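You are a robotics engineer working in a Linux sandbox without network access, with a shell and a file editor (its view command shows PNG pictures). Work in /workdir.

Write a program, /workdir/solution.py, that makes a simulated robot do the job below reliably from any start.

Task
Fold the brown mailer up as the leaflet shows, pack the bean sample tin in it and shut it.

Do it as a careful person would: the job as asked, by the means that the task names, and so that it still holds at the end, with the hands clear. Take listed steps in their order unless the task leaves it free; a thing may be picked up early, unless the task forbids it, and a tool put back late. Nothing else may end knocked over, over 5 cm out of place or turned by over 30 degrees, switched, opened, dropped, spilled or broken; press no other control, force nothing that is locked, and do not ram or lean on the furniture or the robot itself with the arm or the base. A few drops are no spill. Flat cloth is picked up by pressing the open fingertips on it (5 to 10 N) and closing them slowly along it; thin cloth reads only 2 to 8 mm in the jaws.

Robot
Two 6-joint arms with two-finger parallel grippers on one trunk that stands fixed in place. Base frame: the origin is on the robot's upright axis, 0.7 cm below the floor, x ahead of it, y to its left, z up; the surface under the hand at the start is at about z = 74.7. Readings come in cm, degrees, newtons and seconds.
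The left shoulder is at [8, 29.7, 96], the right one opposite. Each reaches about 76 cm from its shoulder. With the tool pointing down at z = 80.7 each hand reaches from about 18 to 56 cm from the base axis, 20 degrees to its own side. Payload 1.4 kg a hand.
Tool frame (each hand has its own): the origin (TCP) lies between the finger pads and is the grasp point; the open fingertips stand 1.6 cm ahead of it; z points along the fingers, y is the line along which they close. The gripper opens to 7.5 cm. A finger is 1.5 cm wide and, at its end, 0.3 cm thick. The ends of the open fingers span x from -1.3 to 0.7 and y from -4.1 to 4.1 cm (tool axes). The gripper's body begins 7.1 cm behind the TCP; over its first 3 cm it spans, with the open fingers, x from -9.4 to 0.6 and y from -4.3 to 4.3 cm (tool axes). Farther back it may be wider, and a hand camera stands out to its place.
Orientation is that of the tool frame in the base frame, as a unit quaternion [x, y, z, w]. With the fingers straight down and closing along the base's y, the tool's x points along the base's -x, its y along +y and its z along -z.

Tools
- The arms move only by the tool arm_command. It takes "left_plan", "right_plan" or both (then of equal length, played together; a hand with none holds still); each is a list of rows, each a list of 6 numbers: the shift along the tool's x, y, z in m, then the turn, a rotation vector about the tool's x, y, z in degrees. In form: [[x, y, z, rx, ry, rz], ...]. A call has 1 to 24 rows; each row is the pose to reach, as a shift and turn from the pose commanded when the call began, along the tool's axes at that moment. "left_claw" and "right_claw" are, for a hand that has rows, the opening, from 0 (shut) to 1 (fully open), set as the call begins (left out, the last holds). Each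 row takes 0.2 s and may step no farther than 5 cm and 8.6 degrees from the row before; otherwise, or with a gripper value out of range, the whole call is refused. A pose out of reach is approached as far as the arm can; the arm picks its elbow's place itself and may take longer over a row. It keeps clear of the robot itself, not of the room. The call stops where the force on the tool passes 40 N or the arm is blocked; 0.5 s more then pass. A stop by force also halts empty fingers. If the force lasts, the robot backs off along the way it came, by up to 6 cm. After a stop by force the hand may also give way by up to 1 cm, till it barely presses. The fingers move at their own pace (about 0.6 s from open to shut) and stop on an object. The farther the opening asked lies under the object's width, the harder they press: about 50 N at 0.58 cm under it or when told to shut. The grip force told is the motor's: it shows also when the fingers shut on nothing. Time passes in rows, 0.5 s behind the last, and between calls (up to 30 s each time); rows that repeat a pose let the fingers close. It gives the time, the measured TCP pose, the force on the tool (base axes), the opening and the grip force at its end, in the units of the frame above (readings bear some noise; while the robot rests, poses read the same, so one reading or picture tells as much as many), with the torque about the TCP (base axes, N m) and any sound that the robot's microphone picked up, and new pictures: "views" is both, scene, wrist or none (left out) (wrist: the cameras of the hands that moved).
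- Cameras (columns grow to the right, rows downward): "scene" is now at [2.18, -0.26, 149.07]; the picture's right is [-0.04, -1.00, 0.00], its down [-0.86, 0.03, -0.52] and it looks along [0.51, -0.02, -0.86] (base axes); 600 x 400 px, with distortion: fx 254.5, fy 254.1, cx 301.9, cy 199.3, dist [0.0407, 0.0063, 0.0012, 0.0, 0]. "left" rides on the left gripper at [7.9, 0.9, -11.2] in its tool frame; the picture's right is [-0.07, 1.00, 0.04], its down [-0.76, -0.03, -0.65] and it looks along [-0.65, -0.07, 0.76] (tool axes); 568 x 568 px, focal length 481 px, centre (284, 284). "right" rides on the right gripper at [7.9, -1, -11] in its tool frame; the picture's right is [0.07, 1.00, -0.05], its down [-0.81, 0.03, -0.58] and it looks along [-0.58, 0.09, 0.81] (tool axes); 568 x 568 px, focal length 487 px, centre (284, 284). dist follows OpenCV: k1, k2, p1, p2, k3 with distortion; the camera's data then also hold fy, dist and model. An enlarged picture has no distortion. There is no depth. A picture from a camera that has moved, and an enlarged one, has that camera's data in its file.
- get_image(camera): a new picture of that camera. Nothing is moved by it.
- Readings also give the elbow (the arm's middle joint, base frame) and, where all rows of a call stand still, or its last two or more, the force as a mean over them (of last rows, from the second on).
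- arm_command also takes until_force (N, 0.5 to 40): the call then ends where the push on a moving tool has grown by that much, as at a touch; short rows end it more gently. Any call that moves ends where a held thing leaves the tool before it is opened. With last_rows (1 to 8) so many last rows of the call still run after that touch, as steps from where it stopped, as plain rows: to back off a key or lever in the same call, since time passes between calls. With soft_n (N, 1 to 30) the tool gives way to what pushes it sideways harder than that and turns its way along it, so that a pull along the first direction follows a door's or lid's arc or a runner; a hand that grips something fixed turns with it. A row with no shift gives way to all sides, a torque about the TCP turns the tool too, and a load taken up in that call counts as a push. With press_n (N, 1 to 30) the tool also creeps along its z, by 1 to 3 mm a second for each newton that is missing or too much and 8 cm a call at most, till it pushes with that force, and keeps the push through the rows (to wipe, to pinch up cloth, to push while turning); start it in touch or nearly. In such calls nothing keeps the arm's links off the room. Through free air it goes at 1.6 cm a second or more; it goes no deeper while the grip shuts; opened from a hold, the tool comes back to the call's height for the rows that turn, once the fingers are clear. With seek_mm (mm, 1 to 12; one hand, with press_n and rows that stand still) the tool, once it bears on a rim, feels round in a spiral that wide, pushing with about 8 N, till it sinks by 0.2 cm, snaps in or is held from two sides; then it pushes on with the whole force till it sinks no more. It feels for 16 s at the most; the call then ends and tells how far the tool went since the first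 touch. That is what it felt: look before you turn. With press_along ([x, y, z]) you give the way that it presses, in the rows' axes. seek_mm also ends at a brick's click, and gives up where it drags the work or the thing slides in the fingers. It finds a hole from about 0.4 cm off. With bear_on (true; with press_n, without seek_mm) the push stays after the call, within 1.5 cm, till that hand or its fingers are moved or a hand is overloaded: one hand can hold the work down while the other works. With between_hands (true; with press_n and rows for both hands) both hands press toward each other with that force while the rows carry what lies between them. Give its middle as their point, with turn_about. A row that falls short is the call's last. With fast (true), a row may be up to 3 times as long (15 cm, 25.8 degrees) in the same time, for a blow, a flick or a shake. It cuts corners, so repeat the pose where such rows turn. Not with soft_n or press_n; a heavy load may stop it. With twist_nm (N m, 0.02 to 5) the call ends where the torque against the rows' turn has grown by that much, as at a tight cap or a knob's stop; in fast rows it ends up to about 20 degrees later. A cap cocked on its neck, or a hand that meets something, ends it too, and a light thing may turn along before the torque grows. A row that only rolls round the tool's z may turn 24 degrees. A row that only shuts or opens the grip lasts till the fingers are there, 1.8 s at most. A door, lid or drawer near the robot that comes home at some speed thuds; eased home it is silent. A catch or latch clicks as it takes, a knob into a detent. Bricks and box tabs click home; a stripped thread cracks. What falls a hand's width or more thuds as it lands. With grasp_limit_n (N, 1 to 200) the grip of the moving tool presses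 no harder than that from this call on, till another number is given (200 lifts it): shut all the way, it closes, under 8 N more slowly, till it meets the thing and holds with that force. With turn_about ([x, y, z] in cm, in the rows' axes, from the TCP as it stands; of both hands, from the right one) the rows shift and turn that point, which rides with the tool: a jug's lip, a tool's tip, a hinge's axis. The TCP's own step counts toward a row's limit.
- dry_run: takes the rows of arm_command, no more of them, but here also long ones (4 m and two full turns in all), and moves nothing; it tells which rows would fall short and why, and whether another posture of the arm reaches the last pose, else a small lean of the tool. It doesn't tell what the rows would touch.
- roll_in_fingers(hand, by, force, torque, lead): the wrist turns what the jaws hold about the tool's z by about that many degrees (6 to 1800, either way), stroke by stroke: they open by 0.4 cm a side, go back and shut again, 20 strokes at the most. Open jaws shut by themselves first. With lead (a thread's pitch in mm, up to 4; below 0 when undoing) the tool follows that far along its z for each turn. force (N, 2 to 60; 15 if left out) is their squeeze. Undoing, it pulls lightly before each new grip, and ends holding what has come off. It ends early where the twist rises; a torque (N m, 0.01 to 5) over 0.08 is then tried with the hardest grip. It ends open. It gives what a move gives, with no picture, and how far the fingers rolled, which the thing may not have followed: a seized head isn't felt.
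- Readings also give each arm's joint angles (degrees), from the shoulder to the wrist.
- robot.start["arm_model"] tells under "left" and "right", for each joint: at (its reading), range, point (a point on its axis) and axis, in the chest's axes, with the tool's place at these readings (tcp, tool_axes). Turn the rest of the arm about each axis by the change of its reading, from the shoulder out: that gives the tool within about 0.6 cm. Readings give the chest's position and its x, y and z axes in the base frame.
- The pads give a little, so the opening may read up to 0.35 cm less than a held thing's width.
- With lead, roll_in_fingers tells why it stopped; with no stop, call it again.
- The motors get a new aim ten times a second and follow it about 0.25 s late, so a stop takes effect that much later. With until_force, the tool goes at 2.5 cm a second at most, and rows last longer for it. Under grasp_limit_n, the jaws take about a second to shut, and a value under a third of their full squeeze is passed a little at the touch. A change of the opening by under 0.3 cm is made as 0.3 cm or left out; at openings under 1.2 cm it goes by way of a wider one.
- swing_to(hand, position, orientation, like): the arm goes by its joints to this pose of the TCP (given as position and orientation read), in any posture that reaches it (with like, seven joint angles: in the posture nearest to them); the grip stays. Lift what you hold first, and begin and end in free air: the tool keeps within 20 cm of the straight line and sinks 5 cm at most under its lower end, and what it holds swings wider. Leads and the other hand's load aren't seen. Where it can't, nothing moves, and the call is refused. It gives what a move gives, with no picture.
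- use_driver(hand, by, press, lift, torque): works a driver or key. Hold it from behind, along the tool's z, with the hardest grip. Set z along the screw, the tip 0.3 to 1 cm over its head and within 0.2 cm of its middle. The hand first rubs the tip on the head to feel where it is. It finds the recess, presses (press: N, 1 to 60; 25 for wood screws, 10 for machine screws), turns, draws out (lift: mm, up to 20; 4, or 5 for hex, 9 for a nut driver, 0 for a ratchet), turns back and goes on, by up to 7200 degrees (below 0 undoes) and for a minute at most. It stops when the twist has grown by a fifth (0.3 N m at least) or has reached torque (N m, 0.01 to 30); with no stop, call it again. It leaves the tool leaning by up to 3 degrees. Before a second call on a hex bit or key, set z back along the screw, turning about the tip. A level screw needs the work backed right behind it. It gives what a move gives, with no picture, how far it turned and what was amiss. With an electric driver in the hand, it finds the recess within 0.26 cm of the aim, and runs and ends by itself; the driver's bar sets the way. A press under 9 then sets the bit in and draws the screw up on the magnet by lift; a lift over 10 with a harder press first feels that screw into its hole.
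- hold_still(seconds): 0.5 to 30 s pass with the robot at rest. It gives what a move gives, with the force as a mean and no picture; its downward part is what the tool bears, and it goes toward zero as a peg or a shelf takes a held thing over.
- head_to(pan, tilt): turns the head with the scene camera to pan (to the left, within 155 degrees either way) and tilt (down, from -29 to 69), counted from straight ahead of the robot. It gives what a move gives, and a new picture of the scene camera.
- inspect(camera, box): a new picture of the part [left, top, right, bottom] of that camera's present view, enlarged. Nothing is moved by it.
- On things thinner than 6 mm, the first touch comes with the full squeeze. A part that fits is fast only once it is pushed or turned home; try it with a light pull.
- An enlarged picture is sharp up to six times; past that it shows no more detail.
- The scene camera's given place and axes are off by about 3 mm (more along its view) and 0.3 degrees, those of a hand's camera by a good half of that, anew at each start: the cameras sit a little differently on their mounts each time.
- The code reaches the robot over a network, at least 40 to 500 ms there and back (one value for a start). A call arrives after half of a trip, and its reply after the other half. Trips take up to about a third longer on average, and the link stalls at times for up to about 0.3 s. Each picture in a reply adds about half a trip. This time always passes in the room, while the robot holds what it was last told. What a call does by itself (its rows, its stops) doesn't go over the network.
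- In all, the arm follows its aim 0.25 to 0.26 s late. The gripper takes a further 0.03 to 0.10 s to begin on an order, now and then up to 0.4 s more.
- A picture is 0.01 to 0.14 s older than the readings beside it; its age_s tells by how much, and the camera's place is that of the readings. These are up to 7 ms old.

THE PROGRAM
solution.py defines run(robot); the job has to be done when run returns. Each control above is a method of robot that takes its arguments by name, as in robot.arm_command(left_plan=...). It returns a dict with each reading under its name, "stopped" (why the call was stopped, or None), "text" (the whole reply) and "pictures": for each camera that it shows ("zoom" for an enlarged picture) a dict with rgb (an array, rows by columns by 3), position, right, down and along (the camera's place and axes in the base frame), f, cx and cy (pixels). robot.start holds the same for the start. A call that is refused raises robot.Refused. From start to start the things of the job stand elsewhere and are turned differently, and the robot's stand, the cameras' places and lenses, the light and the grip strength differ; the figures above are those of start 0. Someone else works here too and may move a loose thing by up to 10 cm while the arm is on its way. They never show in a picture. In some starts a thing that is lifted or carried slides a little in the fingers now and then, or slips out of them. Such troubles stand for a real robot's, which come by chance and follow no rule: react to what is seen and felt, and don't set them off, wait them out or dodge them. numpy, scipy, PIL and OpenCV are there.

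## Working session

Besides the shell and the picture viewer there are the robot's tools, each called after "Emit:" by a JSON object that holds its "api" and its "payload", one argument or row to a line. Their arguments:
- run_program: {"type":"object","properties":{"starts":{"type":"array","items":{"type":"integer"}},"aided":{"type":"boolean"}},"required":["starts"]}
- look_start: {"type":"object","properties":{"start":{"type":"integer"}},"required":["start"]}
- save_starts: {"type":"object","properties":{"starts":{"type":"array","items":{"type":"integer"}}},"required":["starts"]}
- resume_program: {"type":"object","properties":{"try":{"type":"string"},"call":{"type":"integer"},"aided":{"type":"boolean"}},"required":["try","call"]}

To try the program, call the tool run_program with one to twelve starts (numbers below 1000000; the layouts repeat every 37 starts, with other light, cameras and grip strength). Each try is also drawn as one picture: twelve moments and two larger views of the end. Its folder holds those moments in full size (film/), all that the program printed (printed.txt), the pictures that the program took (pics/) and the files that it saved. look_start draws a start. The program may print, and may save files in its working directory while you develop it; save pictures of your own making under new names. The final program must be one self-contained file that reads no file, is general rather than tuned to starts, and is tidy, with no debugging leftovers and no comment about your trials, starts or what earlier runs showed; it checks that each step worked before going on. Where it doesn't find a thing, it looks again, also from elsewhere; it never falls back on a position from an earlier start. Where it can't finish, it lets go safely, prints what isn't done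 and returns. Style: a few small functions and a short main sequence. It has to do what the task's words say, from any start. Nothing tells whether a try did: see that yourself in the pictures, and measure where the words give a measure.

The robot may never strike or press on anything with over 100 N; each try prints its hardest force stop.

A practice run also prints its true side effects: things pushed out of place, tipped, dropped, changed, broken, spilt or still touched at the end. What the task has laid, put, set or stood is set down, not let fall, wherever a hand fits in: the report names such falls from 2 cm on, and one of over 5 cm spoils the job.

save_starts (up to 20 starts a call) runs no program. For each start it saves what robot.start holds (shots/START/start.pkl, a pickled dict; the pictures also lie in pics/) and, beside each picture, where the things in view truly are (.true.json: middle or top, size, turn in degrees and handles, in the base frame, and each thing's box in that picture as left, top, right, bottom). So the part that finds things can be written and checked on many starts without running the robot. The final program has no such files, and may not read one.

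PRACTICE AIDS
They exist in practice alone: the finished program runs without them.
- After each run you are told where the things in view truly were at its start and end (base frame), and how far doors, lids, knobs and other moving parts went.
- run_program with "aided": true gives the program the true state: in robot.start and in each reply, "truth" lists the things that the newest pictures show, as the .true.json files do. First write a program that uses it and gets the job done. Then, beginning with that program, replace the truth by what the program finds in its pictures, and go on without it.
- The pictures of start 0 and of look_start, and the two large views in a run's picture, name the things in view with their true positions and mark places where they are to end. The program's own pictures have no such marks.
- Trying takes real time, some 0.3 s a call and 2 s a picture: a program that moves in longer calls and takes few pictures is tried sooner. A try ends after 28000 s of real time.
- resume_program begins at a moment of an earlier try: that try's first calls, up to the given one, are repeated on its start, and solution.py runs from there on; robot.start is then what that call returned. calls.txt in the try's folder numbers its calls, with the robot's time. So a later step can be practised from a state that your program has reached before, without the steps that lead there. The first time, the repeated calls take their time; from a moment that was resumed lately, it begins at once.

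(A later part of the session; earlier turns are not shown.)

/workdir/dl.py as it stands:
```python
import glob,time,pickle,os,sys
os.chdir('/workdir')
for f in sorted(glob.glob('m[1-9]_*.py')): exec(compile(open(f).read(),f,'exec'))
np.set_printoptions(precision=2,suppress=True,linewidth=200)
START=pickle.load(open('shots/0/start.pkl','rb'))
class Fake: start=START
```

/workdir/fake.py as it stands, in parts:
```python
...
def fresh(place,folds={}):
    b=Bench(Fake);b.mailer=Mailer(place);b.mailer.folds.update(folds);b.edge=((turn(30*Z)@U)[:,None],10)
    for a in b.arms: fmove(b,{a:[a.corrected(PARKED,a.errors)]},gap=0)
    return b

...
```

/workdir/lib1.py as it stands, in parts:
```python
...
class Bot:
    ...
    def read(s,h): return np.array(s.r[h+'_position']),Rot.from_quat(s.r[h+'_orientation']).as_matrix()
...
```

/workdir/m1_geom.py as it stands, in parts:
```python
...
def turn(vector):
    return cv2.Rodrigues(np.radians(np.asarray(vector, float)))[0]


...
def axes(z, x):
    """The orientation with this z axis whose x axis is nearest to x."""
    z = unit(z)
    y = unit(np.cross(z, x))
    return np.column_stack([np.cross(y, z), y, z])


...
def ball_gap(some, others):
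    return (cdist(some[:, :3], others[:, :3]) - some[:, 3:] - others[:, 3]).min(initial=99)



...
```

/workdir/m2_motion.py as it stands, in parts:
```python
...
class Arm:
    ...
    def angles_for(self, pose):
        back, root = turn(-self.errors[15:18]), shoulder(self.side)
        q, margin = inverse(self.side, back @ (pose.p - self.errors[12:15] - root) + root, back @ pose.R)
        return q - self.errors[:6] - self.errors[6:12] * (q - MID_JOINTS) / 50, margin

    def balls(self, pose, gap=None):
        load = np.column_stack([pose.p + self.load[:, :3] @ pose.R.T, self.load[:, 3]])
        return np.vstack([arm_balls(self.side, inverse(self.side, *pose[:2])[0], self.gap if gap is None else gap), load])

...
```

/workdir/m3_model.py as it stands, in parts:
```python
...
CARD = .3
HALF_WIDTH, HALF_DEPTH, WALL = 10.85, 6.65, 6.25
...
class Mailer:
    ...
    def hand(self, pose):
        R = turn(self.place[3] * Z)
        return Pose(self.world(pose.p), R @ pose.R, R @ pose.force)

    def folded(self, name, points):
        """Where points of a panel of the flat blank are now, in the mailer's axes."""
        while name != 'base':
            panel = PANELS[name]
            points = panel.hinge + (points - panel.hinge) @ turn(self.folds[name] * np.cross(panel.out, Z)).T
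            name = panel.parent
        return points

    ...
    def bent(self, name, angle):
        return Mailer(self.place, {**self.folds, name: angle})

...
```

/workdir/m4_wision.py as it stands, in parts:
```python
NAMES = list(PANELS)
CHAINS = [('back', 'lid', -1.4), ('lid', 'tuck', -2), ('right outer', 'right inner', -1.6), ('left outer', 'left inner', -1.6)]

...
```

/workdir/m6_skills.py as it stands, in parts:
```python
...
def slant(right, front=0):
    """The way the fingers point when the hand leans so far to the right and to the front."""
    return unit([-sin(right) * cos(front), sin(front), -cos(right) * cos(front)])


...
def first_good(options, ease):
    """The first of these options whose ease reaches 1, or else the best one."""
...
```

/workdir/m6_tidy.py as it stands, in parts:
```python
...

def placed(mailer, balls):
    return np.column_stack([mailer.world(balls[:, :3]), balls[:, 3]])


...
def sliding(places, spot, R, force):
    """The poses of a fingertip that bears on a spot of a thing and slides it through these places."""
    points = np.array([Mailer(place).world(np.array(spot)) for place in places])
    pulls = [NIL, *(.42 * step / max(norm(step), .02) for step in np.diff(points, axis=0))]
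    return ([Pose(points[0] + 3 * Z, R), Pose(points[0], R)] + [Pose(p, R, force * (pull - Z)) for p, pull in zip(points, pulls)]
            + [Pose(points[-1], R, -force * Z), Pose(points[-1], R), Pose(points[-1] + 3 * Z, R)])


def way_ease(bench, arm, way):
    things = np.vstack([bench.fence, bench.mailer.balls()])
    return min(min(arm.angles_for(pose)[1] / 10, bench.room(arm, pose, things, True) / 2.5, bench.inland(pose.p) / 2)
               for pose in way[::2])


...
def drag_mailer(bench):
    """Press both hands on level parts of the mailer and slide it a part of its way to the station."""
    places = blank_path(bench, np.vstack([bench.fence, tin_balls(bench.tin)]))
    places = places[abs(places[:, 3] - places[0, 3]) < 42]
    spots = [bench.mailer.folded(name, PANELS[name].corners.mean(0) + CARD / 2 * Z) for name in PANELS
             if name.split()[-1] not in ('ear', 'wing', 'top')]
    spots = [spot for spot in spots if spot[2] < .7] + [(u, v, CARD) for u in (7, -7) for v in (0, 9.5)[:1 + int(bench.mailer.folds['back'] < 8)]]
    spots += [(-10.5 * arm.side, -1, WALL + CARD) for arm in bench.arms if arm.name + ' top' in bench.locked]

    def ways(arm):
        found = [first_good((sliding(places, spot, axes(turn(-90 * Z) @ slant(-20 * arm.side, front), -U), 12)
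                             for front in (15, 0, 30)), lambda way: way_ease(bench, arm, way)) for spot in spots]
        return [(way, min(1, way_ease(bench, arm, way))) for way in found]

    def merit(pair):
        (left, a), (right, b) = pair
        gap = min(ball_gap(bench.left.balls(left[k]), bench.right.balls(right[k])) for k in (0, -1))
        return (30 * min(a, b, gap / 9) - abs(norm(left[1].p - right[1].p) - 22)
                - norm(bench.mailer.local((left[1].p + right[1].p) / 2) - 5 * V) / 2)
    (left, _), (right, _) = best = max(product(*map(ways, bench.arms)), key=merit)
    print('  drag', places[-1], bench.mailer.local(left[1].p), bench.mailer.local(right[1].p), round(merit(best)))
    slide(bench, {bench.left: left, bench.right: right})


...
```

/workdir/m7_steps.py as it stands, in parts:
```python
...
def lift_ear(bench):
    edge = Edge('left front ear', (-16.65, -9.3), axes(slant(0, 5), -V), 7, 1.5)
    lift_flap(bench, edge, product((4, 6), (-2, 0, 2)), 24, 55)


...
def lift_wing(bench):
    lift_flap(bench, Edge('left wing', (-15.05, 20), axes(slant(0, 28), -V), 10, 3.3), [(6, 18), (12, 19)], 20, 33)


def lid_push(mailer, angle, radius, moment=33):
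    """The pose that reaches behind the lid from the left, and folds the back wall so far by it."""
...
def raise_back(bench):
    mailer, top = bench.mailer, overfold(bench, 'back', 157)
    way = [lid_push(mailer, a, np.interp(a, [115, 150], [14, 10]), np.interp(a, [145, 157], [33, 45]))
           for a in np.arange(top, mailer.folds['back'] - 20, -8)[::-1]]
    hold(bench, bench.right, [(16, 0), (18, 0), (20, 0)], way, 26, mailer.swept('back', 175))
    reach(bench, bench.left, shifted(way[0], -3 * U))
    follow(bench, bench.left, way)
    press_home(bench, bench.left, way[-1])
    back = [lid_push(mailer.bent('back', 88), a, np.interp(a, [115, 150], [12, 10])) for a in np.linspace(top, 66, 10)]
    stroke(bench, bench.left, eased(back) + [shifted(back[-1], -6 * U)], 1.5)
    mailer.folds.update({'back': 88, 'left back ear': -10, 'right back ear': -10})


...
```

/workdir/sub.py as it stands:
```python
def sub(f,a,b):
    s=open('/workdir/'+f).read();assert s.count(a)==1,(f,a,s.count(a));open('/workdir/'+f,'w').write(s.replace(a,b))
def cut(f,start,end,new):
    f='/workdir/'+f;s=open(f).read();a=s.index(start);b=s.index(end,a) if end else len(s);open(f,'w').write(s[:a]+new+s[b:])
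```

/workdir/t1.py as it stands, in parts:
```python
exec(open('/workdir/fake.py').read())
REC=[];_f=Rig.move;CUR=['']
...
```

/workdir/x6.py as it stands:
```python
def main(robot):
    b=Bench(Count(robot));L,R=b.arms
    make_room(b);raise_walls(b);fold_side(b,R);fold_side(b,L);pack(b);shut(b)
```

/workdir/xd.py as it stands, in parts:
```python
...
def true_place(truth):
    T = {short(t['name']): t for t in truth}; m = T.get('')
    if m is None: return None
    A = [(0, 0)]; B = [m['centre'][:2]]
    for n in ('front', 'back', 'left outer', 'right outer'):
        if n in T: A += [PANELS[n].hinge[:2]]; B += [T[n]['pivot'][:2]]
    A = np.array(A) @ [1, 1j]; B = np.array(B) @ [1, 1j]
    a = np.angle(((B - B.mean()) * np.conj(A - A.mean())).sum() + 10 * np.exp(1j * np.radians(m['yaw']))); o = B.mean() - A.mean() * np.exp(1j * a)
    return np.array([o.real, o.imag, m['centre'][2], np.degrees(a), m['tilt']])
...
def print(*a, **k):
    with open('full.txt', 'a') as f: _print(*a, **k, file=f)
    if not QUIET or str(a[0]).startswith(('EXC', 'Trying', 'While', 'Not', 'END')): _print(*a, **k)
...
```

```bash
cd /workdir && cat > /tmp/q.py <<'E'
exec(open('/workdir/fake.py').read())
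b=fresh((41,12,74,-90));m=b.mailer;L=b.left
for a in (0,5,10,30,50,70,90):
    p=lid_push(m,a,11);print(a,p.p,p.force)
m.folds.update({'back':42,'left wing':50,'front':46,'left front ear':36})
for a in np.arange(157,22,-16)[::-1]:
    r=np.interp(a,[115,150],[14,10]);p=lid_push(m,a,r,np.interp(a,[145,157],[33,45]));B=L.balls(m.hand(p));B=B[B[:,3]>1]
    print(a,p.p,p.force,'%.1f'%ball_gap(B,m.bent('back',a).bent('lid',7).balls()),round(L.angles_for(m.hand(p))[1]))
b.station=np.array([41,10,74,-85]);drag_mailer(b)
m.folds.update({'back':88,'right back ear':88});drag_mailer(b)
b.locked={'front','back','right front ear','right back ear','right outer','right top','right inner'};m.folds.update(dict.fromkeys(b.locked,90));drag_mailer(b)
b.locked|={n.replace('right','left') for n in b.locked};m.folds.update(dict.fromkeys(b.locked,90));drag_mailer(b)
E
python3 /tmp/q.py; ./mk x6.py
```

```text
0 [-9.2 17.6  0. ] [0. 0. 0.]
5 [-9.2 17.8  0. ] [ 0.  -0.1  1. ]
10 [-9.2 17.8  0.7] [ 0.  -0.5  1.9]
30 [-9.  17.   4.5] [ 0.  -1.7  2.4]
50 [-8.3 15.3  7.5] [ 0.  -2.5  1.7]
70 [-8.  12.1 10.1] [ 0.  -2.9  0.8]
90 [-8.   7.6 11.3] [ 0.  -2.9 -1.3]
29 [-9.1 19.8  5.3] [ 0. -0.  0.] -0.6 28
45 [-8.5 17.8  8.9] [ 0.  -0.3  0.3] -0.5 34
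61 [-8.  14.9 11.9] [ 0.  -2.2  0.9] -0.1 35
77 [-8.  10.7 13.8] [ 0.  -2.4 -0. ] 0.2 34
93 [-8.   6.2 14.2] [ 0.  -2.2 -1.3] 0.5 35
109 [-8.   1.9 13.4] [ 0.  -1.6 -2.1] 0.9 40
125 [-8.  -0.9 10.6] [ 0.  -1.1 -2.7] 1.9 45
141 [-8.  -2.   7.1] [ 0.  -0.4 -3.3] 2.5 51
157 [-8.  -2.6  4. ] [ 0.   0.9 -5. ] 3.0 57
  drag [ 41.  10.  74. -85.] [0.  0.  0.3] [22.9 -0.   0.3] 22
  drag [ 41.  10.  74. -85.] [-22.9   0.    0.3] [22.9 -0.   0.3] 4
  drag [ 41.  10.  74. -85.] [-22.9   0.    0.3] [0.  0.  0.3] -3
   ! [] r:right top 0.5 (9/10 ball 8) r:right inner 0.5 (9/10 ball 8)
   ! [] r:right top 0.5 (0/3 ball 26) r:right inner 0.5 (0/3 ball 26)
  drag [ 41.  10.  74. -85.] [0.  0.  0.3] [10.5 -1.   6.5] -17
```

```bash
cd /workdir && python3 - <<'E'
from sub import *
cut('m6_tidy.py','    spots = [bench.mailer.folded','    def merit(pair)','''    spots = [bench.mailer.folded(name, np.array([u, v, CARD])) for name, u, v in DRAG_SPOTS]
    spots = [spot for spot in spots if spot[2] < 1] + [ridge(arm) for arm in bench.arms if arm.name + ' top' in bench.locked]

    def ways(arm):
        hands = [axes(turn(-90 * Z) @ slant(-20 * arm.side, front), turn(roll * Z) @ -U)
                 for roll, front in product((0, 70, -70), (15, 0, 30))]
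        found = [first_good((sliding(places, spot, R, 12) for R in hands), lambda way: way_ease(bench, arm, way)) for spot in spots]
        return [(way, min(1, way_ease(bench, arm, way))) for way in found]

''')
sub('m6_tidy.py','''

def placed(''','''DRAG_SPOTS = [*product(['base'], (0, 7, -7), [0]), *product(['back'], (0, 7, -7), [9.5]), *product(['lid'], (0, 7, -7), [19]),
              ('left outer', -14, 0), ('left inner', -21, 0), ('right outer', 14, 0), ('right inner', 21, 0)]


def ridge(arm):
    return np.array([-10.5 * arm.side, 0, WALL + CARD])


def placed(''')
sub('m6_tidy.py','''    things = np.vstack([bench.fence, bench.mailer.balls()])
''','''    things = np.vstack([bench.fence, bench.mailer.balls()])
    things = things[things[:, 2] + things[:, 3] > way[1].p[2] + 1]
''')
E
sed -i '/^for a in/,+1d' /tmp/q.py; sed -i '/print(a,p.p,p.force,/d' /tmp/q.py; python3 /tmp/q.py; ./mk x6.py
```

```text
  drag [ 41.  10.  74. -85.] [-7.   0.   0.3] [14.  -0.   0.3] 26
  drag [ 41.  10.  74. -85.] [-21.    0.    0.3] [0.  0.  0.3] 22
  drag [ 41.  10.  74. -85.] [-21.    0.    0.3] [10.5 -0.   6.5] 16
  drag [ 41.  10.  74. -85.] [-10.5   0.    6.5] [10.5 -0.   6.5] 17
```

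Emit:
{"api": "run_program", "payload": {
  "starts": [2,5,13,1],
  "aided": true
}}

```text
start 2: the program ran to its end; ended at 1262 s after 514 calls; force stops 0; side effects: roast box front is still touched; picture: runs/069_start2/film.png
truly, at the start (base frame, cm): brown mailer middle [27.5, 22.9, 74.2], turned -75.0 degrees; bean sample tin middle [63.4, 22.1, 75.8], turned 79.0 degrees; brown mailer inside top [27.9, 23.0, 74.4], turned -75.0 degrees; brown mailer right inner wall middle [33.0, 2.7, 74.2], turned to 0.0 degrees (shut 90.0, open 0.0); brown mailer right wall top middle [32.1, 6.0, 74.2], turned to 0.0 degrees (shut 90.0, open 0.0); brown mailer right front ear middle [21.7, 7.4, 74.2], turned to -0.0 degrees (shut 90.0, open 0.0); brown mailer right outer wall middle [31.2, 9.4, 74.2], turned to 0.0 degrees (shut 90.0, open 0.0); brown mailer left outer wall middle [23.9, 36.4, 74.2], turned to 0.0 degrees (shut 90.0, open 0.0); brown mailer left back ear middle [33.3, 38.5, 74.2], turned to 0.0 degrees (shut 90.0, open 0.0); brown mailer left wall top middle [22.9, 39.8, 74.2], turned to 0.0 degrees (shut 90.0, open 0.0); brown mailer left inner wall middle [22.0, 43.1, 74.2], turned to 0.0 degrees (shut 90.0, open 0.0); brown mailer right back ear middle [40.4, 12.4, 74.2], turned to 0.0 degrees (shut 90.0, open 0.0); brown mailer front wall middle [18.1, 20.3, 74.2], turned to 0.0 degrees (shut 90.0, open 0.0); brown mailer left lid wing middle [43.3, 39.7, 74.2], turned to 0.0 degrees (shut 90.0, open 0.0); brown mailer back wall middle [37.0, 25.5, 74.2], turned to -0.0 degrees (shut 90.0, open 0.0); brown mailer lid middle [46.3, 28.0, 74.2], turned to -0.0 degrees (shut 90.0, open 0.0)
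truly, at the end (base frame, cm): brown mailer middle [41.8, 15.5, 74.3], turned -89.0 degrees; bean sample tin middle [67.5, -8.2, 75.8], turned 81.0 degrees; brown mailer inside top [42.2, 15.5, 74.4], turned -89.0 degrees; brown mailer front wall middle [34.4, 15.4, 77.3], turned to 77.3 degrees (shut 90.0, open 0.0); brown mailer left front ear middle [34.7, 28.8, 77.3], turned to 10.4 degrees (shut 90.0, open 0.0); brown mailer left outer wall middle [41.5, 29.5, 74.3], turned to 0.0 degrees (shut 90.0, open 0.0); brown mailer left wall top middle [41.4, 33.0, 74.3], turned to 0.0 degrees (shut 90.0, open 0.0); brown mailer left lid wing middle [46.2, 27.0, 86.9], turned to 42.2 degrees (shut 90.0, open 0.0); brown mailer back wall middle [48.7, 15.6, 77.4], turned to 85.0 degrees (shut 90.0, open 0.0); brown mailer left back ear middle [48.7, 29.1, 77.2], turned to -6.2 degrees (shut 90.0, open 0.0); brown mailer left inner wall middle [41.4, 36.4, 74.3], turned to 0.0 degrees (shut 90.0, open 0.0); brown mailer lid middle [48.0, 15.6, 87.0], turned to 13.4 degrees (shut 90.0, open 0.0); brown mailer right front ear middle [37.5, 4.7, 77.9], turned to 85.4 degrees (shut 90.0, open 0.0); brown mailer right back ear middle [45.9, 4.7, 77.5], turned to 82.6 degrees (shut 90.0, open 0.0); brown mailer tuck flap middle [46.7, 15.6, 96.1], turned to -0.9 degrees (shut 90.0, open 0.0); brown mailer right outer wall middle [42.0, 1.5, 74.4], turned to 2.2 degrees (shut 90.0, open 0.0)
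truly, parts that move: brown mailer right inner wall turns from 90 (shut) to 0 (open) degrees: 0 at the start, 0 to 75.3 on the way, 38.7 at the end; brown mailer right wall top turns from 90 (shut) to 0 (open) degrees: 0 at the start, -1.5 to 11.7 on the way, -0.7 at the end; brown mailer right front ear turns from 90 (shut) to 0 (open) degrees: -0 at the start, -0 to 159.5 on the way, 85.4 at the end; brown mailer right outer wall turns from 90 (shut) to 0 (open) degrees: 0 at the start, 0 to 8 on the way, 2.2 at the end; brown mailer left outer wall turns from 90 (shut) to 0 (open) degrees: 0 at the start, -5.3 to 0 on the way, 0 at the end; brown mailer left back ear turns from 90 (shut) to 0 (open) degrees: 0 at the start, -18.8 to 0.1 on the way, -6.2 at the end; brown mailer left wall top turns from 90 (shut) to 0 (open) degrees: 0 at the start, 0 to 0.1 on the way, 0 at the end; brown mailer left inner wall turns from 90 (shut) to 0 (open) degrees: 0 at the start, 0 to 0.1 on the way, 0 at the end
EXC Failed('could not fold the right outer') [('main', 1781), ('fold_side', 1646), ('fold', 1603), ('ensure', 1590)]
END 1608s

start 5: the program ran to its end; ended at 1030 s after 397 calls; force stops 0; side effects: roast box on the floor; picture: runs/069_start5/film.png
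truly, at the start (base frame, cm): brown mailer middle [30.5, 7.9, 73.7], turned -46.0 degrees; bean sample tin middle [61.6, -13.5, 75.2], turned -175.0 degrees; brown mailer inside top [30.7, 8.2, 73.8], turned -46.0 degrees; brown mailer left back ear middle [28.1, 24.4, 73.7], turned to 0.0 degrees (shut 90.0, open 0.0); brown mailer left outer wall middle [20.8, 18.0, 73.7], turned to 0.0 degrees (shut 90.0, open 0.0); brown mailer back wall middle [37.5, 14.7, 73.7], turned to -0.0 degrees (shut 90.0, open 0.0); brown mailer left wall top middle [18.4, 20.6, 73.7], turned to 0.0 degrees (shut 90.0, open 0.0); brown mailer left inner wall middle [16.0, 23.0, 73.7], turned to 0.0 degrees (shut 90.0, open 0.0); brown mailer left lid wing middle [36.3, 30.2, 73.7], turned to 0.0 degrees (shut 90.0, open 0.0); brown mailer lid middle [44.5, 21.4, 73.7], turned to -0.0 degrees (shut 90.0, open 0.0); brown mailer front wall middle [23.4, 1.2, 73.7], turned to 0.0 degrees (shut 90.0, open 0.0); brown mailer right back ear middle [46.8, 4.9, 73.7], turned to 0.0 degrees (shut 90.0, open 0.0); brown mailer right outer wall middle [40.1, -2.2, 73.7], turned to 0.0 degrees (shut 90.0, open 0.0); brown mailer tuck flap middle [51.2, 27.8, 73.7], turned to -0.0 degrees (shut 90.0, open 0.0); brown mailer right lid wing middle [53.0, 12.8, 73.7], turned to 0.0 degrees (shut 90.0, open 0.0); brown mailer right wall top middle [42.5, -4.7, 73.7], turned to 0.0 degrees (shut 90.0, open 0.0)
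truly, at the end (base frame, cm): brown mailer middle [29.4, -61.9, -0.3], turned -22.0 degrees; bean sample tin middle [58.0, -27.2, 75.2], turned -176.0 degrees
truly, parts that move: brown mailer left back ear turns from 90 (shut) to 0 (open) degrees: 0 at the start, -21.6 to 0.1 on the way, -8.5 at the end; brown mailer left outer wall turns from 90 (shut) to 0 (open) degrees: 0 at the start, 0 to 1.1 on the way, 1.1 at the end; brown mailer back wall turns from 90 (shut) to 0 (open) degrees: -0 at the start, -0 to 145 on the way, 84.8 at the end; brown mailer left wall top turns from 90 (shut) to 0 (open) degrees: 0 at the start, -0.1 to 0.2 on the way, 0.1 at the end; brown mailer left inner wall turns from 90 (shut) to 0 (open) degrees: 0 at the start, 0 to 0.1 on the way, 0.1 at the end; brown mailer left lid wing turns from 90 (shut) to 0 (open) degrees: 0 at the start, 0 to 113.2 on the way, 46.9 at the end; brown mailer lid turns from 90 (shut) to 0 (open) degrees: -0 at the start, -0 to 29.5 on the way, 13.9 at the end; brown mailer front wall turns from 90 (shut) to 0 (open) degrees: 0 at the start, 0 to 85.2 on the way, 38.2 at the end
Trying to fold the right back ear: the left hand finds no free way
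Trying to fold the right back ear: the left hand finds no free way
Trying to fold the right back ear: the left hand finds no free way
EXC Failed('could not fold the right back ear') [('main', 1781), ('fold_side', 1637), ('fold', 1603), ('ensure', 1590)]
END 936s

start 13: the program ran to its end; ended at 1509 s after 619 calls; force stops 0; side effects: roast box front is still touched; picture: runs/069_start13/film.png
truly, at the start (base frame, cm): brown mailer middle [37.8, 7.5, 74.4], turned -59.0 degrees; bean sample tin middle [61.8, -21.2, 75.9], turned -91.0 degrees; brown mailer inside top [38.2, 7.7, 74.5], turned -59.0 degrees; brown mailer left outer wall middle [30.6, 19.5, 74.4], turned to 0.0 degrees (shut 90.0, open 0.0); brown mailer left front ear middle [22.6, 14.1, 74.4], turned to -0.0 degrees (shut 90.0, open 0.0); brown mailer left wall top middle [28.8, 22.5, 74.4], turned to 0.0 degrees (shut 90.0, open 0.0); brown mailer front wall middle [29.4, 2.5, 74.4], turned to 0.0 degrees (shut 90.0, open 0.0); brown mailer left inner wall middle [27.0, 25.4, 74.4], turned to 0.0 degrees (shut 90.0, open 0.0); brown mailer left back ear middle [39.1, 24.0, 74.4], turned to 0.0 degrees (shut 90.0, open 0.0); brown mailer back wall middle [46.2, 12.6, 74.4], turned to -0.0 degrees (shut 90.0, open 0.0); brown mailer right outer wall middle [45.1, -4.5, 74.4], turned to 0.0 degrees (shut 90.0, open 0.0); brown mailer left lid wing middle [48.4, 28.0, 74.4], turned to 0.0 degrees (shut 90.0, open 0.0); brown mailer right front ear middle [36.5, -9.0, 74.4], turned to -0.0 degrees (shut 90.0, open 0.0); brown mailer lid middle [54.5, 17.5, 74.4], turned to -0.0 degrees (shut 90.0, open 0.0); brown mailer right back ear middle [53.1, 1.0, 74.4],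 turned to 0.0 degrees (shut 90.0, open 0.0); brown mailer right wall top middle [46.9, -7.5, 74.4], turned to 0.0 degrees (shut 90.0, open 0.0)
truly, at the end (base frame, cm): brown mailer middle [44.9, 6.8, 74.4], turned -73.0 degrees; bean sample tin middle [49.9, -32.2, 75.9], turned -92.0 degrees; brown mailer front wall middle [37.9, 4.6, 77.4], turned to 76.4 degrees (shut 90.0, open 0.0); brown mailer left front ear middle [34.4, 17.6, 77.4], turned to 8.4 degrees (shut 90.0, open 0.0); brown mailer left outer wall middle [40.8, 20.2, 74.4], turned to 0.6 degrees (shut 90.0, open 0.0); brown mailer left wall top middle [39.8, 23.5, 74.5], turned to -0.0 degrees (shut 90.0, open 0.0); brown mailer left lid wing middle [46.0, 19.2, 87.0], turned to 38.3 degrees (shut 90.0, open 0.0); brown mailer back wall middle [51.5, 8.8, 77.5], turned to 85.8 degrees (shut 90.0, open 0.0); brown mailer left back ear middle [47.9, 21.8, 77.4], turned to -7.4 degrees (shut 90.0, open 0.0); brown mailer left inner wall middle [38.8, 26.8, 74.5], turned to -0.0 degrees (shut 90.0, open 0.0); brown mailer lid middle [50.8, 8.6, 87.1], turned to 12.9 degrees (shut 90.0, open 0.0); brown mailer right front ear middle [43.7, -4.3, 78.0], turned to 94.4 degrees (shut 90.0, open 0.0); brown mailer right back ear middle [51.6, -1.7, 77.6], turned to 97.7 degrees (shut 90.0, open 0.0); brown mailer tuck flap middle [49.5, 8.2, 96.3], turned to -0.1 degrees (shut 90.0, open 0.0); brown mailer right outer wall middle [48.9, -6.3, 75.8], turned to 27.2 degrees (shut 90.0, open 0.0); brown mailer right lid wing middle [54.2, -3.0, 87.2], turned to 1.5 degrees (shut 90.0, open 0.0)
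truly, parts that move: brown mailer left outer wall turns from 90 (shut) to 0 (open) degrees: 0 at the start, 0 to 0.6 on the way, 0.6 at the end; brown mailer left front ear turns from 90 (shut) to 0 (open) degrees: -0 at the start, -3.6 to 67.5 on the way, 8.4 at the end; brown mailer left wall top turns from 90 (shut) to 0 (open) degrees: 0 at the start, 0 to 0 on the way, -0 at the end; brown mailer front wall turns from 90 (shut) to 0 (open) degrees: 0 at the start, 0 to 90.3 on the way, 76.4 at the end; brown mailer left inner wall turns from 90 (shut) to 0 (open) degrees: 0 at the start, 0 to 0 on the way, -0 at the end; brown mailer left back ear turns from 90 (shut) to 0 (open) degrees: 0 at the start, -19.8 to 0.1 on the way, -7.4 at the end; brown mailer back wall turns from 90 (shut) to 0 (open) degrees: -0 at the start, -0 to 142.9 on the way, 85.8 at the end; brown mailer right outer wall turns from 90 (shut) to 0 (open) degrees: 0 at the start, 0 to 54 on the way, 27.2 at the end
EXC Failed('could not fold the right outer') [('main', 1781), ('fold_side', 1646), ('fold', 1603), ('ensure', 1590)]
END 1904s

start 1: the program ran to its end; ended at 1968 s after 869 calls; force stops 0; side effects: none; picture: runs/069_start1/film.png
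truly, at the start (base frame, cm): brown mailer middle [41.1, 19.9, 73.4], turned -22.0 degrees; bean sample tin middle [69.8, 0.4, 75.0], turned -65.0 degrees; brown mailer inside top [41.3, 20.3, 73.6], turned -22.0 degrees; brown mailer left outer wall middle [28.2, 25.2, 73.4], turned to 0.0 degrees (shut 90.0, open 0.0); brown mailer left wall top middle [25.0, 26.5, 73.4], turned to 0.0 degrees (shut 90.0, open 0.0); brown mailer left front ear middle [25.0, 16.1, 73.4], turned to -0.0 degrees (shut 90.0, open 0.0); brown mailer left back ear middle [32.3, 34.0, 73.4], turned to 0.0 degrees (shut 90.0, open 0.0); brown mailer left inner wall middle [21.8, 27.8, 73.4], turned to 0.0 degrees (shut 90.0, open 0.0); brown mailer front wall middle [37.4, 10.8, 73.4], turned to 0.0 degrees (shut 90.0, open 0.0); brown mailer back wall middle [44.9, 29.0, 73.4], turned to -0.0 degrees (shut 90.0, open 0.0); brown mailer left lid wing middle [37.4, 42.6, 73.4], turned to 0.0 degrees (shut 90.0, open 0.0); brown mailer right front ear middle [49.9, 5.8, 73.4], turned to -0.0 degrees (shut 90.0, open 0.0); brown mailer lid middle [48.5, 37.9, 73.4], turned to -0.0 degrees (shut 90.0, open 0.0); brown mailer right outer wall middle [54.1, 14.6, 73.4], turned to 0.0 degrees (shut 90.0, open 0.0); brown mailer right back ear middle [57.3, 23.7, 73.4], turned to 0.0 degrees (shut 90.0, open 0.0); brown mailer right wall top middle [57.3, 13.2, 73.4], turned to 0.0 degrees (shut 90.0, open 0.0)
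truly, at the end (base frame, cm): brown mailer middle [40.2, 14.0, 73.4], turned -91.0 degrees; bean sample tin middle [68.0, -19.4, 75.0], turned -66.0 degrees; brown mailer inside top [40.6, 14.0, 73.6], turned -91.0 degrees; brown mailer left front ear middle [32.5, 27.6, 76.2], turned to 14.5 degrees (shut 90.0, open 0.0)
truly, parts that move: brown mailer left outer wall turns from 90 (shut) to 0 (open) degrees: 0 at the start, -12.7 to 0 on the way, 0 at the end; brown mailer left wall top turns from 90 (shut) to 0 (open) degrees: 0 at the start, -0.4 to 1 on the way, -0.1 at the end; brown mailer left front ear turns from 90 (shut) to 0 (open) degrees: -0 at the start, -0 to 67.6 on the way, 14.5 at the end; brown mailer left back ear turns from 90 (shut) to 0 (open) degrees: 0 at the start, -24.5 to 0.1 on the way, -1.7 at the end; brown mailer left inner wall turns from 90 (shut) to 0 (open) degrees: 0 at the start, 0 to 2.4 on the way, 0.1 at the end; brown mailer front wall turns from 90 (shut) to 0 (open) degrees: 0 at the start, 0 to 90.7 on the way, 50.9 at the end; brown mailer back wall turns from 90 (shut) to 0 (open) degrees: -0 at the start, -0.1 to 146.5 on the way, 24.3 at the end; brown mailer left lid wing turns from 90 (shut) to 0 (open) degrees: 0 at the start, 0 to 55 on the way, 23.6 at the end
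Trying to fold the right back ear: the left hand finds no free way
Trying to fold the back: the right hand strayed from its way
EXC Failed('could not fold the right inner') [('main', 1781), ('fold_side', 1645), ('fold', 1603), ('ensure', 1590)]
END 2036s
```

```bash
cd /workdir; for s in 2 5 13 1; do echo "=== $s"; ./ft 069 $s | grep -v '^ plan'; done
```

```text
=== 2
bias [0 0 .2 -.2]
## 160 left front ear 236s
 hold [4 -2] [-.3 .2 -1] [.8 -.5 -.3] -24 1.0
-3 4 9 13 16 21 26 31 35 40 46 53 62 178 pried LfrontE=31 
 LOOK 0 moved [0 0 .2] 
## 183 front 301s
 hold [4 0] [-.3 -.2 -1] [-.8 -.5 .3] -19 .2
 189 under l tip [-10.7 -11.5 .1] err [-1.1 -.2 .1] m39 LfrontE=60 
 202 lifted l tip [-10.4 -9.4 3.7] err [-.8 .4 .1] m14 MOVED [.7 -.4 .5 -2] tilt 3 front=39 Router=3 RbackE=3 Louter=-5 
 LOOK 1 moved [.6 -.6 -1.3] front=15 Louter=0 LfrontE=32 
## 209 front 367s
 hold [4 0] [-.5 -.2 -.9] [.7 -.6 -.3] -19 .2
 215 under l tip [-4.7 -12.8 .2] err [-.1 -.3 -.2] m13 front=11 
 235 top l tip [-4.3 -8.3 4.9] err [-.1 -1 -0] m43 MOVED [.6 -.3 -.1 -2.8] front=73 Router=0 
 LOOK 2 moved [.6 -.3 -2.8] front=44 
## 242 left wing 445s
 hold [6 18] [-.2 .4 -.9] [-.9 -.5 -0] -13 -.4
0 3 5 8 10 16 35 255 pried MOVED [.3 .3 0 -1.4] Lwing=12 
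 LOOK 3 moved [.2 .2 -1.3] 
## 261 left wing 494s
 hold [6 18] [-.2 .4 -.9] [-.9 -.5 -0] -13 -.4
0 11 58 270 pried Lwing=55 
 LOOK 4 moved [0 0 -.3] 
## 276 back 535s
 hold [2 -1] [-.3 .2 -1] [1 0 -.3] -21 1.0
 282 under l tip [-9.9 17.5 .2] err [-.7 -.2 .2] m22 
 295 lifted l tip [-8.7 7.4 11.2] err [-.7 -.2 -.1] m31 MOVED [.6 -.6 -.1 -5.1] back=94 lid=5 
 LOOK 5 moved [.6 -.6 -5] back=39 lid=0 
## 302 back 610s
 drag [41 15 74.5 -90] [-7 0 .3] [14 0 .3] 24
 LOOK 6 moved [-1.4 1.1 7.3] 
 hold [18 0] [-.5 -.2 -.9] [-.3 -.9 .4] -26 1.0
 short -.10 351 top l tip [-7.9 -2.3 3.9] err [.1 .3 -0] m56 back=145 lid=33 RbackE=-19 LbackE=-19 LfrontE=-3 Lwing=24 
 LOOK 7 moved [0 0 -.2] front=34 back=87 lid=14 RbackE=-6 LbackE=-6 LfrontE=10 Lwing=42 
## 359 right back ear 752s
 hold [-3 -2] [.2 .4 -.9] [.1 -.9 -.4] -20 1.0
 short -.12 387 top r tip [6.6 5.4 2] err [.1 .2 -.2] m24 back=74 RbackE=157 
 LOOK 8 moved [0 0 -0] RbackE=83 
## 394 hold the front wall upright 842s
 hold [7 -2] [-.3 .2 -1] [.4 -.9 -.3] -20 1.0
 403 pinched .26 l tip [-5.8 -6.7 3.7] err [.2 -.1 .7] m33 front=90 
 LOOK 9 moved [.1 -.1 -.5] 
## 406 right front ear 909s
 short .09 422 top r tip [6.9 -4.6 3.6] err [.3 0 -.2] m27 RfrontE=160 
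 LOOK 10 moved [0 0 .2] RfrontE=85 
## 426 back 1032s
 short 1.34 >> the left forearm leant on something, up to 5 N
 short 1.30 >> the left forearm leant on something, up to 6 N
 short 1.28 >> the left forearm leant on something, up to 7 N
 438 top r tip [7.5 4.2 21.1] err [0 1.3 -0] m49 back=90 
 >> the left forearm leant on something, up to 7 N
 LOOK 11 moved [0 0 -.2] back=87 
## 442 right inner 1130s
0 2 3 4 5 6 9 12 14 17 19 21 23 24 24 24 25 25 25 25 25 25 26 115 469 pried MOVED [.3 .3 0 2.3] Rinner=7 
 LOOK 12 moved [.3 .3 2.3] 
## 472 right inner 1269s
0 2 5 10 17 25 38 95 483 pried Rinner=39 
 LOOK 13 moved [.1 .1 .6] 
## 486 right outer 1376s
 489 under r tip [20.8 -.7 2.9] err [-1.1 .1 .9] m41 front=77 Rtop=3 Rinner=48 
 491 top r tip [5.7 -1.1 9.5] err [.2 -1.1 -1.3] m64 Rtop=-1 Rinner=39 
 LOOK 14 moved [.1 0 -.1] 
## 495 right outer 1452s
 498 under r tip [21 -.7 2.8] err [-1 .2 .9] m41 Rtop=2 Rinner=46 
 500 top r tip [5.9 -1.1 9.7] err [.2 -1.1 -1.2] m64 Rtop=-1 Rinner=39 
 LOOK 15 moved [0 0 0] 
## 504 right outer 1530s
 507 under r tip [20.7 -.6 3] err [-1.2 .2 1] m42 Rtop=3 Rinner=47 
 509 top r tip [6 -.9 9.7] err [.3 -1 -1.1] m64 Rtop=-1 Rinner=39 
 LOOK 16 moved [0 0 0] 
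=== 5
bias [-.2 .5 -.1 -.1]
## 188 left front ear 292s
 hold [4 -2] [-.3 .2 -1] [0 -1 -.2] -24 1.0
-3 2 5 9 12 15 19 23 27 32 38 46 73 207 pried LfrontE=38 
 LOOK 0 moved [0 -.1 -0] 
## 213 front 359s
 hold [4 0] [-.3 -.2 -1] [0 -1 .2] -24 1.0
 218 under l tip [-10.5 -11.4 .2] err [-.9 -.1 .2] m35 front=3 LfrontE=56 
 232 lifted l tip [-10.1 -9.6 3.6] err [-.5 .2 -0] m26 MOVED [-.1 -.2 0 1.3] front=64 LfrontE=69 
 LOOK 1 moved [-.1 -.2 1.3] front=31 LfrontE=38 
## 238 front 424s
 hold [4 0] [-.3 -.2 -1] [.5 -.9 0] -24 1.0
 244 under l tip [-4.4 -12.1 1.2] err [0 -.3 .2] m45 
 267 top l tip [-4.3 -7.9 4.6] err [0 -.6 -.3] m60 front=85 
 LOOK 2 moved [0 0 0] front=48 
## 274 left wing 513s
 hold [12 19] [-.3 .2 -1] [1 0 -.3] -20 1.0
-1 0 1 1 1 0 0 2 27 130 290 pried MOVED [.5 .7 0 -2.7] Lwing=17 
 LOOK 3 moved [.5 .7 -2.8] 
## 296 left wing 572s
 hold [12 19] [-.3 .2 -1] [1 0 -.3] -20 1.0
10 111 304 pried MOVED [.4 .5 0 -2] Lwing=62 
 LOOK 4 moved [.4 .5 -1.9] 
## 310 back 619s
 hold [2 0] [-.2 .4 -.9] [.8 -.4 -.4] -21 1.0
 316 under l tip [-9.7 17.6 .2] err [-.5 -.1 .2] m37 
 330 lifted l tip [-8.7 7.7 10.9] err [-.7 .1 -.3] m42 MOVED [.5 -.5 0 -5.1] back=92 lid=5 
 LOOK 5 moved [.5 -.5 -5.1] back=38 lid=0 
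## 337 back 697s
 drag [41 -1 73.6 -88] [-21 0 .3] [0 0 .3] 23
 LOOK 6 moved [-1.7 .1 2.7] 
 hold [16 0] [-.6 .4 -.6] [-.3 -.9 -.3] -26 1.0
 short .37 short .27 short .28 386 top l tip [-7.8 -2.4 4.3] err [.2 .2 .3] m60 front=38 back=145 lid=29 RbackE=-22 LbackE=-22 LfrontE=-3 Lwing=28 
 >> heard: thud
 LOOK 7 moved [-11.5 -60.4 70.1] back=85 lid=14 RbackE=-8 LbackE=-8 LfrontE=10 Lwing=47 
## 393 right back ear 857s
 drag [36.3 -25.2 73.6 -61.6] [0 0 .3] [21 0 -0] -448
Trying to right back ear: the left hand finds no free way
 LOOK 8 moved [0 0 0] 
## 394 right back ear 882s
 drag [36.3 -25.2 73.6 -61.6] [0 0 .3] [21 0 -0] -448
Trying to right back ear: the left hand finds no free way
 LOOK 9 moved [0 0 0] 
## 395 right back ear 908s
 drag [36.3 -25.2 73.6 -61.6] [0 0 .3] [21 0 -0] -448
Trying to right back ear: the left hand finds no free way
 LOOK 10 moved [0 0 0] 
=== 13
bias [0 -.3 -.3 0]
## 180 left front ear 280s
 hold [4 -2] [-.3 .2 -1] [0 -1 -.2] -24 1.0
-1 4 7 9 12 15 17 21 25 28 32 36 39 45 51 57 202 pried LfrontE=28 
 LOOK 0 moved [0 0 .2] 
## 208 front 351s
 hold [4 0] [-.3 -.2 -1] [0 -1 .2] -24 1.0
 213 under l tip [-10.5 -11.4 -0] err [-.9 -.1 -0] m34 LfrontE=56 
 226 lifted l tip [-10.1 -9.1 4] err [-.5 .7 .3] m28 MOVED [-.2 -.2 0 1.3] front=70 LfrontE=68 
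 LOOK 1 moved [-.1 -.3 1.4] front=35 LfrontE=38 
## 232 front 415s
 hold [4 0] [-.3 -.2 -1] [0 -1 .2] -24 1.0
 238 under l tip [-4.7 -11.8 1.4] err [-.2 -.2 .1] m34 
 258 top l tip [-4.5 -7.6 4.5] err [-.2 -.3 -.4] m49 front=88 
 LOOK 2 moved [0 0 0] front=49 
## 265 left wing 495s
 hold [6 18] [-.5 .2 -.9] [.7 -.5 -.5] -20 1.0
2 4 4 4 4 4 4 4 4 4 6 128 283 pried MOVED [.4 .5 0 -2.7] Lwing=3 
 LOOK 3 moved [.4 .4 -2.9] 
## 289 left wing 552s
 hold [12 19] [-.3 .2 -1] [-.8 -.5 .1] -20 1.0
1 2 2 2 2 2 2 2 9 123 305 pried MOVED [.8 1 0 -3.5] Lwing=50 
 LOOK 4 moved [.8 1 -3.5] 
## 311 back 611s
 hold [2 0] [-.2 .4 -.9] [.8 -.4 -.4] -21 1.0
 317 under l tip [-9.8 17.5 .1] err [-.6 -.2 .1] m40 
 330 lifted l tip [-9 7.4 10.7] err [-1 -.2 -.5] m38 MOVED [.3 -.4 0 -3.8] back=93 lid=5 
 LOOK 5 moved [.3 -.4 -3.6] back=38 lid=1 
## 337 back 686s
 drag [40 1 74.1 -90] [-7 0 .3] [14 0 .3] 23
 LOOK 6 moved [-.7 -.4 3.2] 
 hold [16 0] [-.6 .4 -.6] [-.5 -.8 -0] -26 1.0
 short .32 short .30 short .30 390 top l tip [-7.8 -2.5 4.2] err [.2 .1 .3] m58 front=42 back=143 lid=32 RbackE=-20 LbackE=-20 LfrontE=-4 Lwing=24 
 LOOK 7 moved [0 0 0] back=88 lid=16 RbackE=-8 LbackE=-8 LfrontE=8 Lwing=38 
## 396 right back ear 843s
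 hold [-7 -2] [.5 .4 -.8] [.8 -.6 .1] -20 1.0
 short .11 432 top r tip [6.6 5.1 1.6] err [.2 -.1 -.5] m20 MOVED [.5 0 0 2.1] back=64 RbackE=56 
 LOOK 8 moved [.5 0 2.1] RbackE=52 
## 439 right back ear 950s
 hold [-3 0] [.3 .2 -1] [0 -1 -.2] -20 1.0
 short -.18 469 top r tip [6.4 6.5 2.8] err [0 .3 .3] m26 RbackE=166 
 LOOK 9 moved [0 0 .2] RbackE=98 
## 475 hold the front wall upright 1048s
 hold [5 -2] [-.3 .2 -1] [.4 -.9 -.3] -20 1.0
 485 pinched .25 l tip [-5.6 -6.9 3.7] err [.4 -.2 .7] m48 front=90 
 LOOK 10 moved [.1 -.1 -.3] 
## 488 right front ear 1117s
 short -.22 524 top r tip [6.8 -5.2 3.8] err [.2 -.3 -0] m41 RfrontE=28 
 LOOK 11 moved [0 0 0] 
## 527 right front ear 1295s
 short -.39 554 top r tip [6.7 -5.4 3.7] err [.2 -.5 -.1] m41 RfrontE=171 
 LOOK 12 moved [0 0 .2] RfrontE=94 
## 557 back 1432s
 >> the left forearm leant on something, up to 4 N
 >> the left forearm leant on something, up to 4 N
 short 1.64 >> the left forearm leant on something, up to 6 N
 short 1.60 >> the left forearm leant on something, up to 7 N
 short 1.50 >> the left forearm leant on something, up to 7 N
 569 top r tip [7.7 4.4 21.1] err [.2 1.6 -.1] m53 back=89 
 >> the left forearm leant on something, up to 7 N
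 LOOK 13 moved [0 0 -.3] 
## 573 right inner 1530s
-1 2 4 5 7 8 9 11 13 16 20 23 26 29 33 37 40 46 55 595 pried Rinner=22 
 LOOK 14 moved [.1 .1 .7] 
## 598 right outer 1655s
 600 under r tip [23.1 -.9 .5] err [.4 -.1 .1] m36 front=77 
 602 top r tip [13.3 2 9.4] err [5.7 2 -2.1] m46 MOVED [1.5 1.9 0 6.6] back=85 Router=41 Rtop=13 Rinner=51 Rwing=6 
 LOOK 15 moved [1.4 1.8 6.1] Router=22 Rtop=1 Rinner=24 Rwing=2 
## 605 right outer 1738s
 607 under r tip [20.3 -.8 5.6] err [-.6 0 .4] m50 Rinner=29 
 608 top r tip [13.7 2 9.2] err [6.6 1.9 -2.2] m57 MOVED [1.2 1.8 0 6.5] Router=53 Rtop=5 
 LOOK 16 moved [1.2 1.8 5.9] Router=26 Rtop=1 Rinner=24 
## 611 right outer 1821s
 613 under r tip [19.3 -1.4 6.1] err [-1.1 -.6 .2] m50 Router=30 
 614 top r tip [13.9 1.8 9.3] err [6.8 1.8 -2.1] m60 MOVED [1 1.7 0 6.1] Router=54 Rtop=4 Rinner=30 
 LOOK 17 moved [1 1.7 5.7] lid=13 Router=27 Rtop=1 Rinner=24 
=== 1
bias [.3 .3 -.1 .2]
## 202 left front ear 310s
 hold [4 -2] [-.3 .2 -1] [.4 -.9 -.3] -24 1.0
-1 4 8 12 16 21 25 29 32 35 39 43 47 51 56 222 pried LfrontE=28 
 LOOK 0 moved [0 -.1 0] 
## 227 front 372s
 hold [6 0] [-.3 -.2 -1] [0 -1 .2] -24 1.0
 233 under l tip [-10.6 -11.4 .3] err [-1 -.1 .3] m37 front=3 LfrontE=60 
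 246 lifted l tip [-10.4 -9.6 3.4] err [-.8 .2 -.2] m16 MOVED [.7 -.6 .8 -2.5] tilt 4 front=26 Router=4 RbackE=4 Rwing=3 Louter=-13 LfrontE=53 
 LOOK 1 moved [.5 -.8 -1.1] front=9 Router=1 RbackE=1 Louter=0 LfrontE=31 
## 253 front 438s
 hold [6 0] [-.3 -.2 -1] [0 -1 .2] -24 1.0
 259 under l tip [-10.4 -11.6 .2] err [-.8 -.3 .2] m37 LfrontE=62 
 272 lifted l tip [-10.3 -9.5 3.2] err [-.7 .3 -.4] m14 MOVED [.9 -.6 .5 -3.6] tilt 3 front=35 Louter=-8 LfrontE=58 
 LOOK 2 moved [.6 -.8 -1.9] front=14 Louter=0 LfrontE=35 
## 279 front 503s
 hold [4 0] [-.3 -.2 -1] [1 0 -.3] -24 1.0
 285 under l tip [-10.2 -11.6 .2] err [-.6 -.3 .2] m37 LfrontE=64 
 295 lifted l tip [-10.1 -9.4 3.3] err [-.5 .4 -.4] m11 MOVED [.6 -.6 .4 -3.1] tilt 2 front=47 Louter=-5 
 LOOK 3 moved [.6 -.6 -2.5] front=20 Louter=0 LfrontE=37 
## 302 front 565s
 drag [41 13 73.3 -90] [-7 9.5 .3] [14 0 .3] 27
 LOOK 4 moved [-1.5 2.5 2.8] 
 hold [6 0] [-.3 -.2 -1] [.8 -.5 -.1] -24 .9
 325 under l tip [-4.4 -12.9 .2] err [.1 -.6 -.2] m17 front=16 
 351 top l tip [-4.1 -8 4.8] err [.2 -.7 -.2] m43 MOVED [.6 -.4 0 -3.5] front=76 
 LOOK 5 moved [.6 -.4 -3.5] front=43 
## 358 left wing 702s
 drag [41 13 73.3 -90] [-7 9.5 .3] [14 0 .3] 27
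 LOOK 6 moved [-.6 .5 3.8] 
 hold [12 19] [-.2 .4 -.9] [.4 -.8 -.5] -16 .2
1 3 6 7 13 22 47 387 pried MOVED [.2 .2 0 -1.1] Rwing=0 Lwing=23 
 LOOK 7 moved [.2 .2 -1.1] 
## 393 back 806s
 hold [2 -1] [-.3 .2 -1] [1 0 -.3] -21 1.0
 399 under l tip [-10 17.9 .3] err [-.8 .2 .3] m22 Lwing=50 
 412 lifted l tip [-8.4 7.6 11.2] err [-.4 0 -0] m32 MOVED [.9 -.9 0 -7.1] back=97 lid=4 Lwing=31 
 LOOK 8 moved [.9 -.9 -7.1] back=39 lid=0 
## 419 back 883s
 drag [41 13 73.3 -90] [-7 0 .3] [14 0 .3] 26
 LOOK 9 moved [-1.2 .7 8.8] 
 hold [18 0] [-.3 .2 -1] [-.5 -.9 -0] -26 1.0
 short .19 short .18 short .18 479 top l tip [-7.9 -2.2 4.2] err [.1 .4 .3] m56 back=146 lid=30 RbackE=-24 LbackE=-24 LfrontE=2 Lwing=19 
 LOOK 10 moved [-.2 0 .8] front=38 back=89 lid=14 RbackE=-10 LbackE=-10 LfrontE=14 Lwing=24 
## 487 right back ear 1048s
 hold [-3 -4] [.2 .4 -.9] [.6 -.8 -.2] -20 1.0
Trying to right back ear: the left hand finds no free way
 LOOK 11 moved [0 0 0] 
## 488 right back ear 1069s
 hold [-3 -4] [.2 .4 -.9] [.6 -.8 -.2] -20 1.0
 short -.17 542 top r tip [6.6 5.3 2.2] err [.1 .2 0] m26 back=32 RbackE=138 LbackE=-2 
 LOOK 12 moved [0 -.1 -.1] back=51 RbackE=72 LbackE=-5 
## 550 right back ear 1213s
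 hold [-3 0] [.3 .2 -1] [0 -1 -.2] -20 1.0
 short .47 short .47 short .47 591 top r tip [5.8 7.4 2.7] err [-.4 -.1 .7] m22 MOVED [.5 .2 0 2.8] back=0 lid=11 RbackE=126 LbackE=0 
 LOOK 13 moved [.5 .2 2.8] back=6 RbackE=82 
## 598 hold the front wall upright 1317s
 hold [7 -2] [-.5 -.2 -.9] [.7 -.6 -.3] -20 1.0
 608 pinched .26 l tip [-5.9 -6.4 3.7] err [.1 .2 .7] m43 MOVED [.6 -.1 0 -1.1] front=89 
 LOOK 14 moved [.6 -.1 -1.1] 
## 611 right front ear 1383s
 short -.03 627 top r tip [6.9 -5.1 3.5] err [.3 -.1 -.4] m42 RfrontE=166 
 LOOK 15 moved [.1 0 .2] RfrontE=87 
## 631 back 1498s
Trying to back: the right hand strayed from its way
 LOOK 16 moved [1.9 1.7 2.2] front=52 back=17 
## 645 back 1585s
 drag [41 13 73.3 -90] [-7 0 .3] [14 0 .3] 26
 LOOK 17 moved [-2.8 -1.8 -2.4] 
 short -.25 698 top r tip [7.7 3.5 20.3] err [.2 0 -.9] m55 MOVED [-4.4 3.9 2 -2.1] tilt 17 RbackE=78 
 LOOK 18 moved [-4.4 3.9 -2.1] 
## 702 back 1683s
 drag [41 13 73.3 -90] [-7 0 .3] [14 0 .3] 26
 LOOK 19 moved [3.9 -3.6 -2.2] 
 short -.23 748 top r tip [7.7 3.3 20.2] err [.2 0 -1] m38 MOVED [-.4 .8 .1 1.9] back=25 LbackE=-3 
 LOOK 20 moved [-.4 .8 1.9] 
## 752 right inner 1780s
 hold [-3 0] [.3 .2 -1] [0 -1 -.2] -22 1.0
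-2 -1 -1 -1 -1 -1 -1 -1 -1 -1 -1 -1 -1 -1 -1 -1 775 pried 
 LOOK 21 moved [0 0 -.2] 
## 781 right inner 1844s
 hold [-3 0] [.3 .2 -1] [0 -1 -.2] -22 1.0
-3 0 0 0 0 0 0 0 0 0 0 0 0 0 0 0 804 pried 
 LOOK 22 moved [0 0 .2] 
## 810 right inner 1908s
 hold [-3 0] [.3 .2 -1] [0 -1 -.2] -22 1.0
-4 -1 -1 -1 -1 -1 -1 -1 -1 -1 -1 -1 -1 -1 -1 -1 833 pried 
 LOOK 23 moved [.1 0 -0] 
## 839 right inner 1972s
 hold [-3 0] [.3 .2 -1] [0 -1 -.2] -22 1.0
-2 -1 0 0 0 0 0 0 0 0 0 0 0 0 0 0 862 pried 
 LOOK 24 moved [0 0 0] 
```

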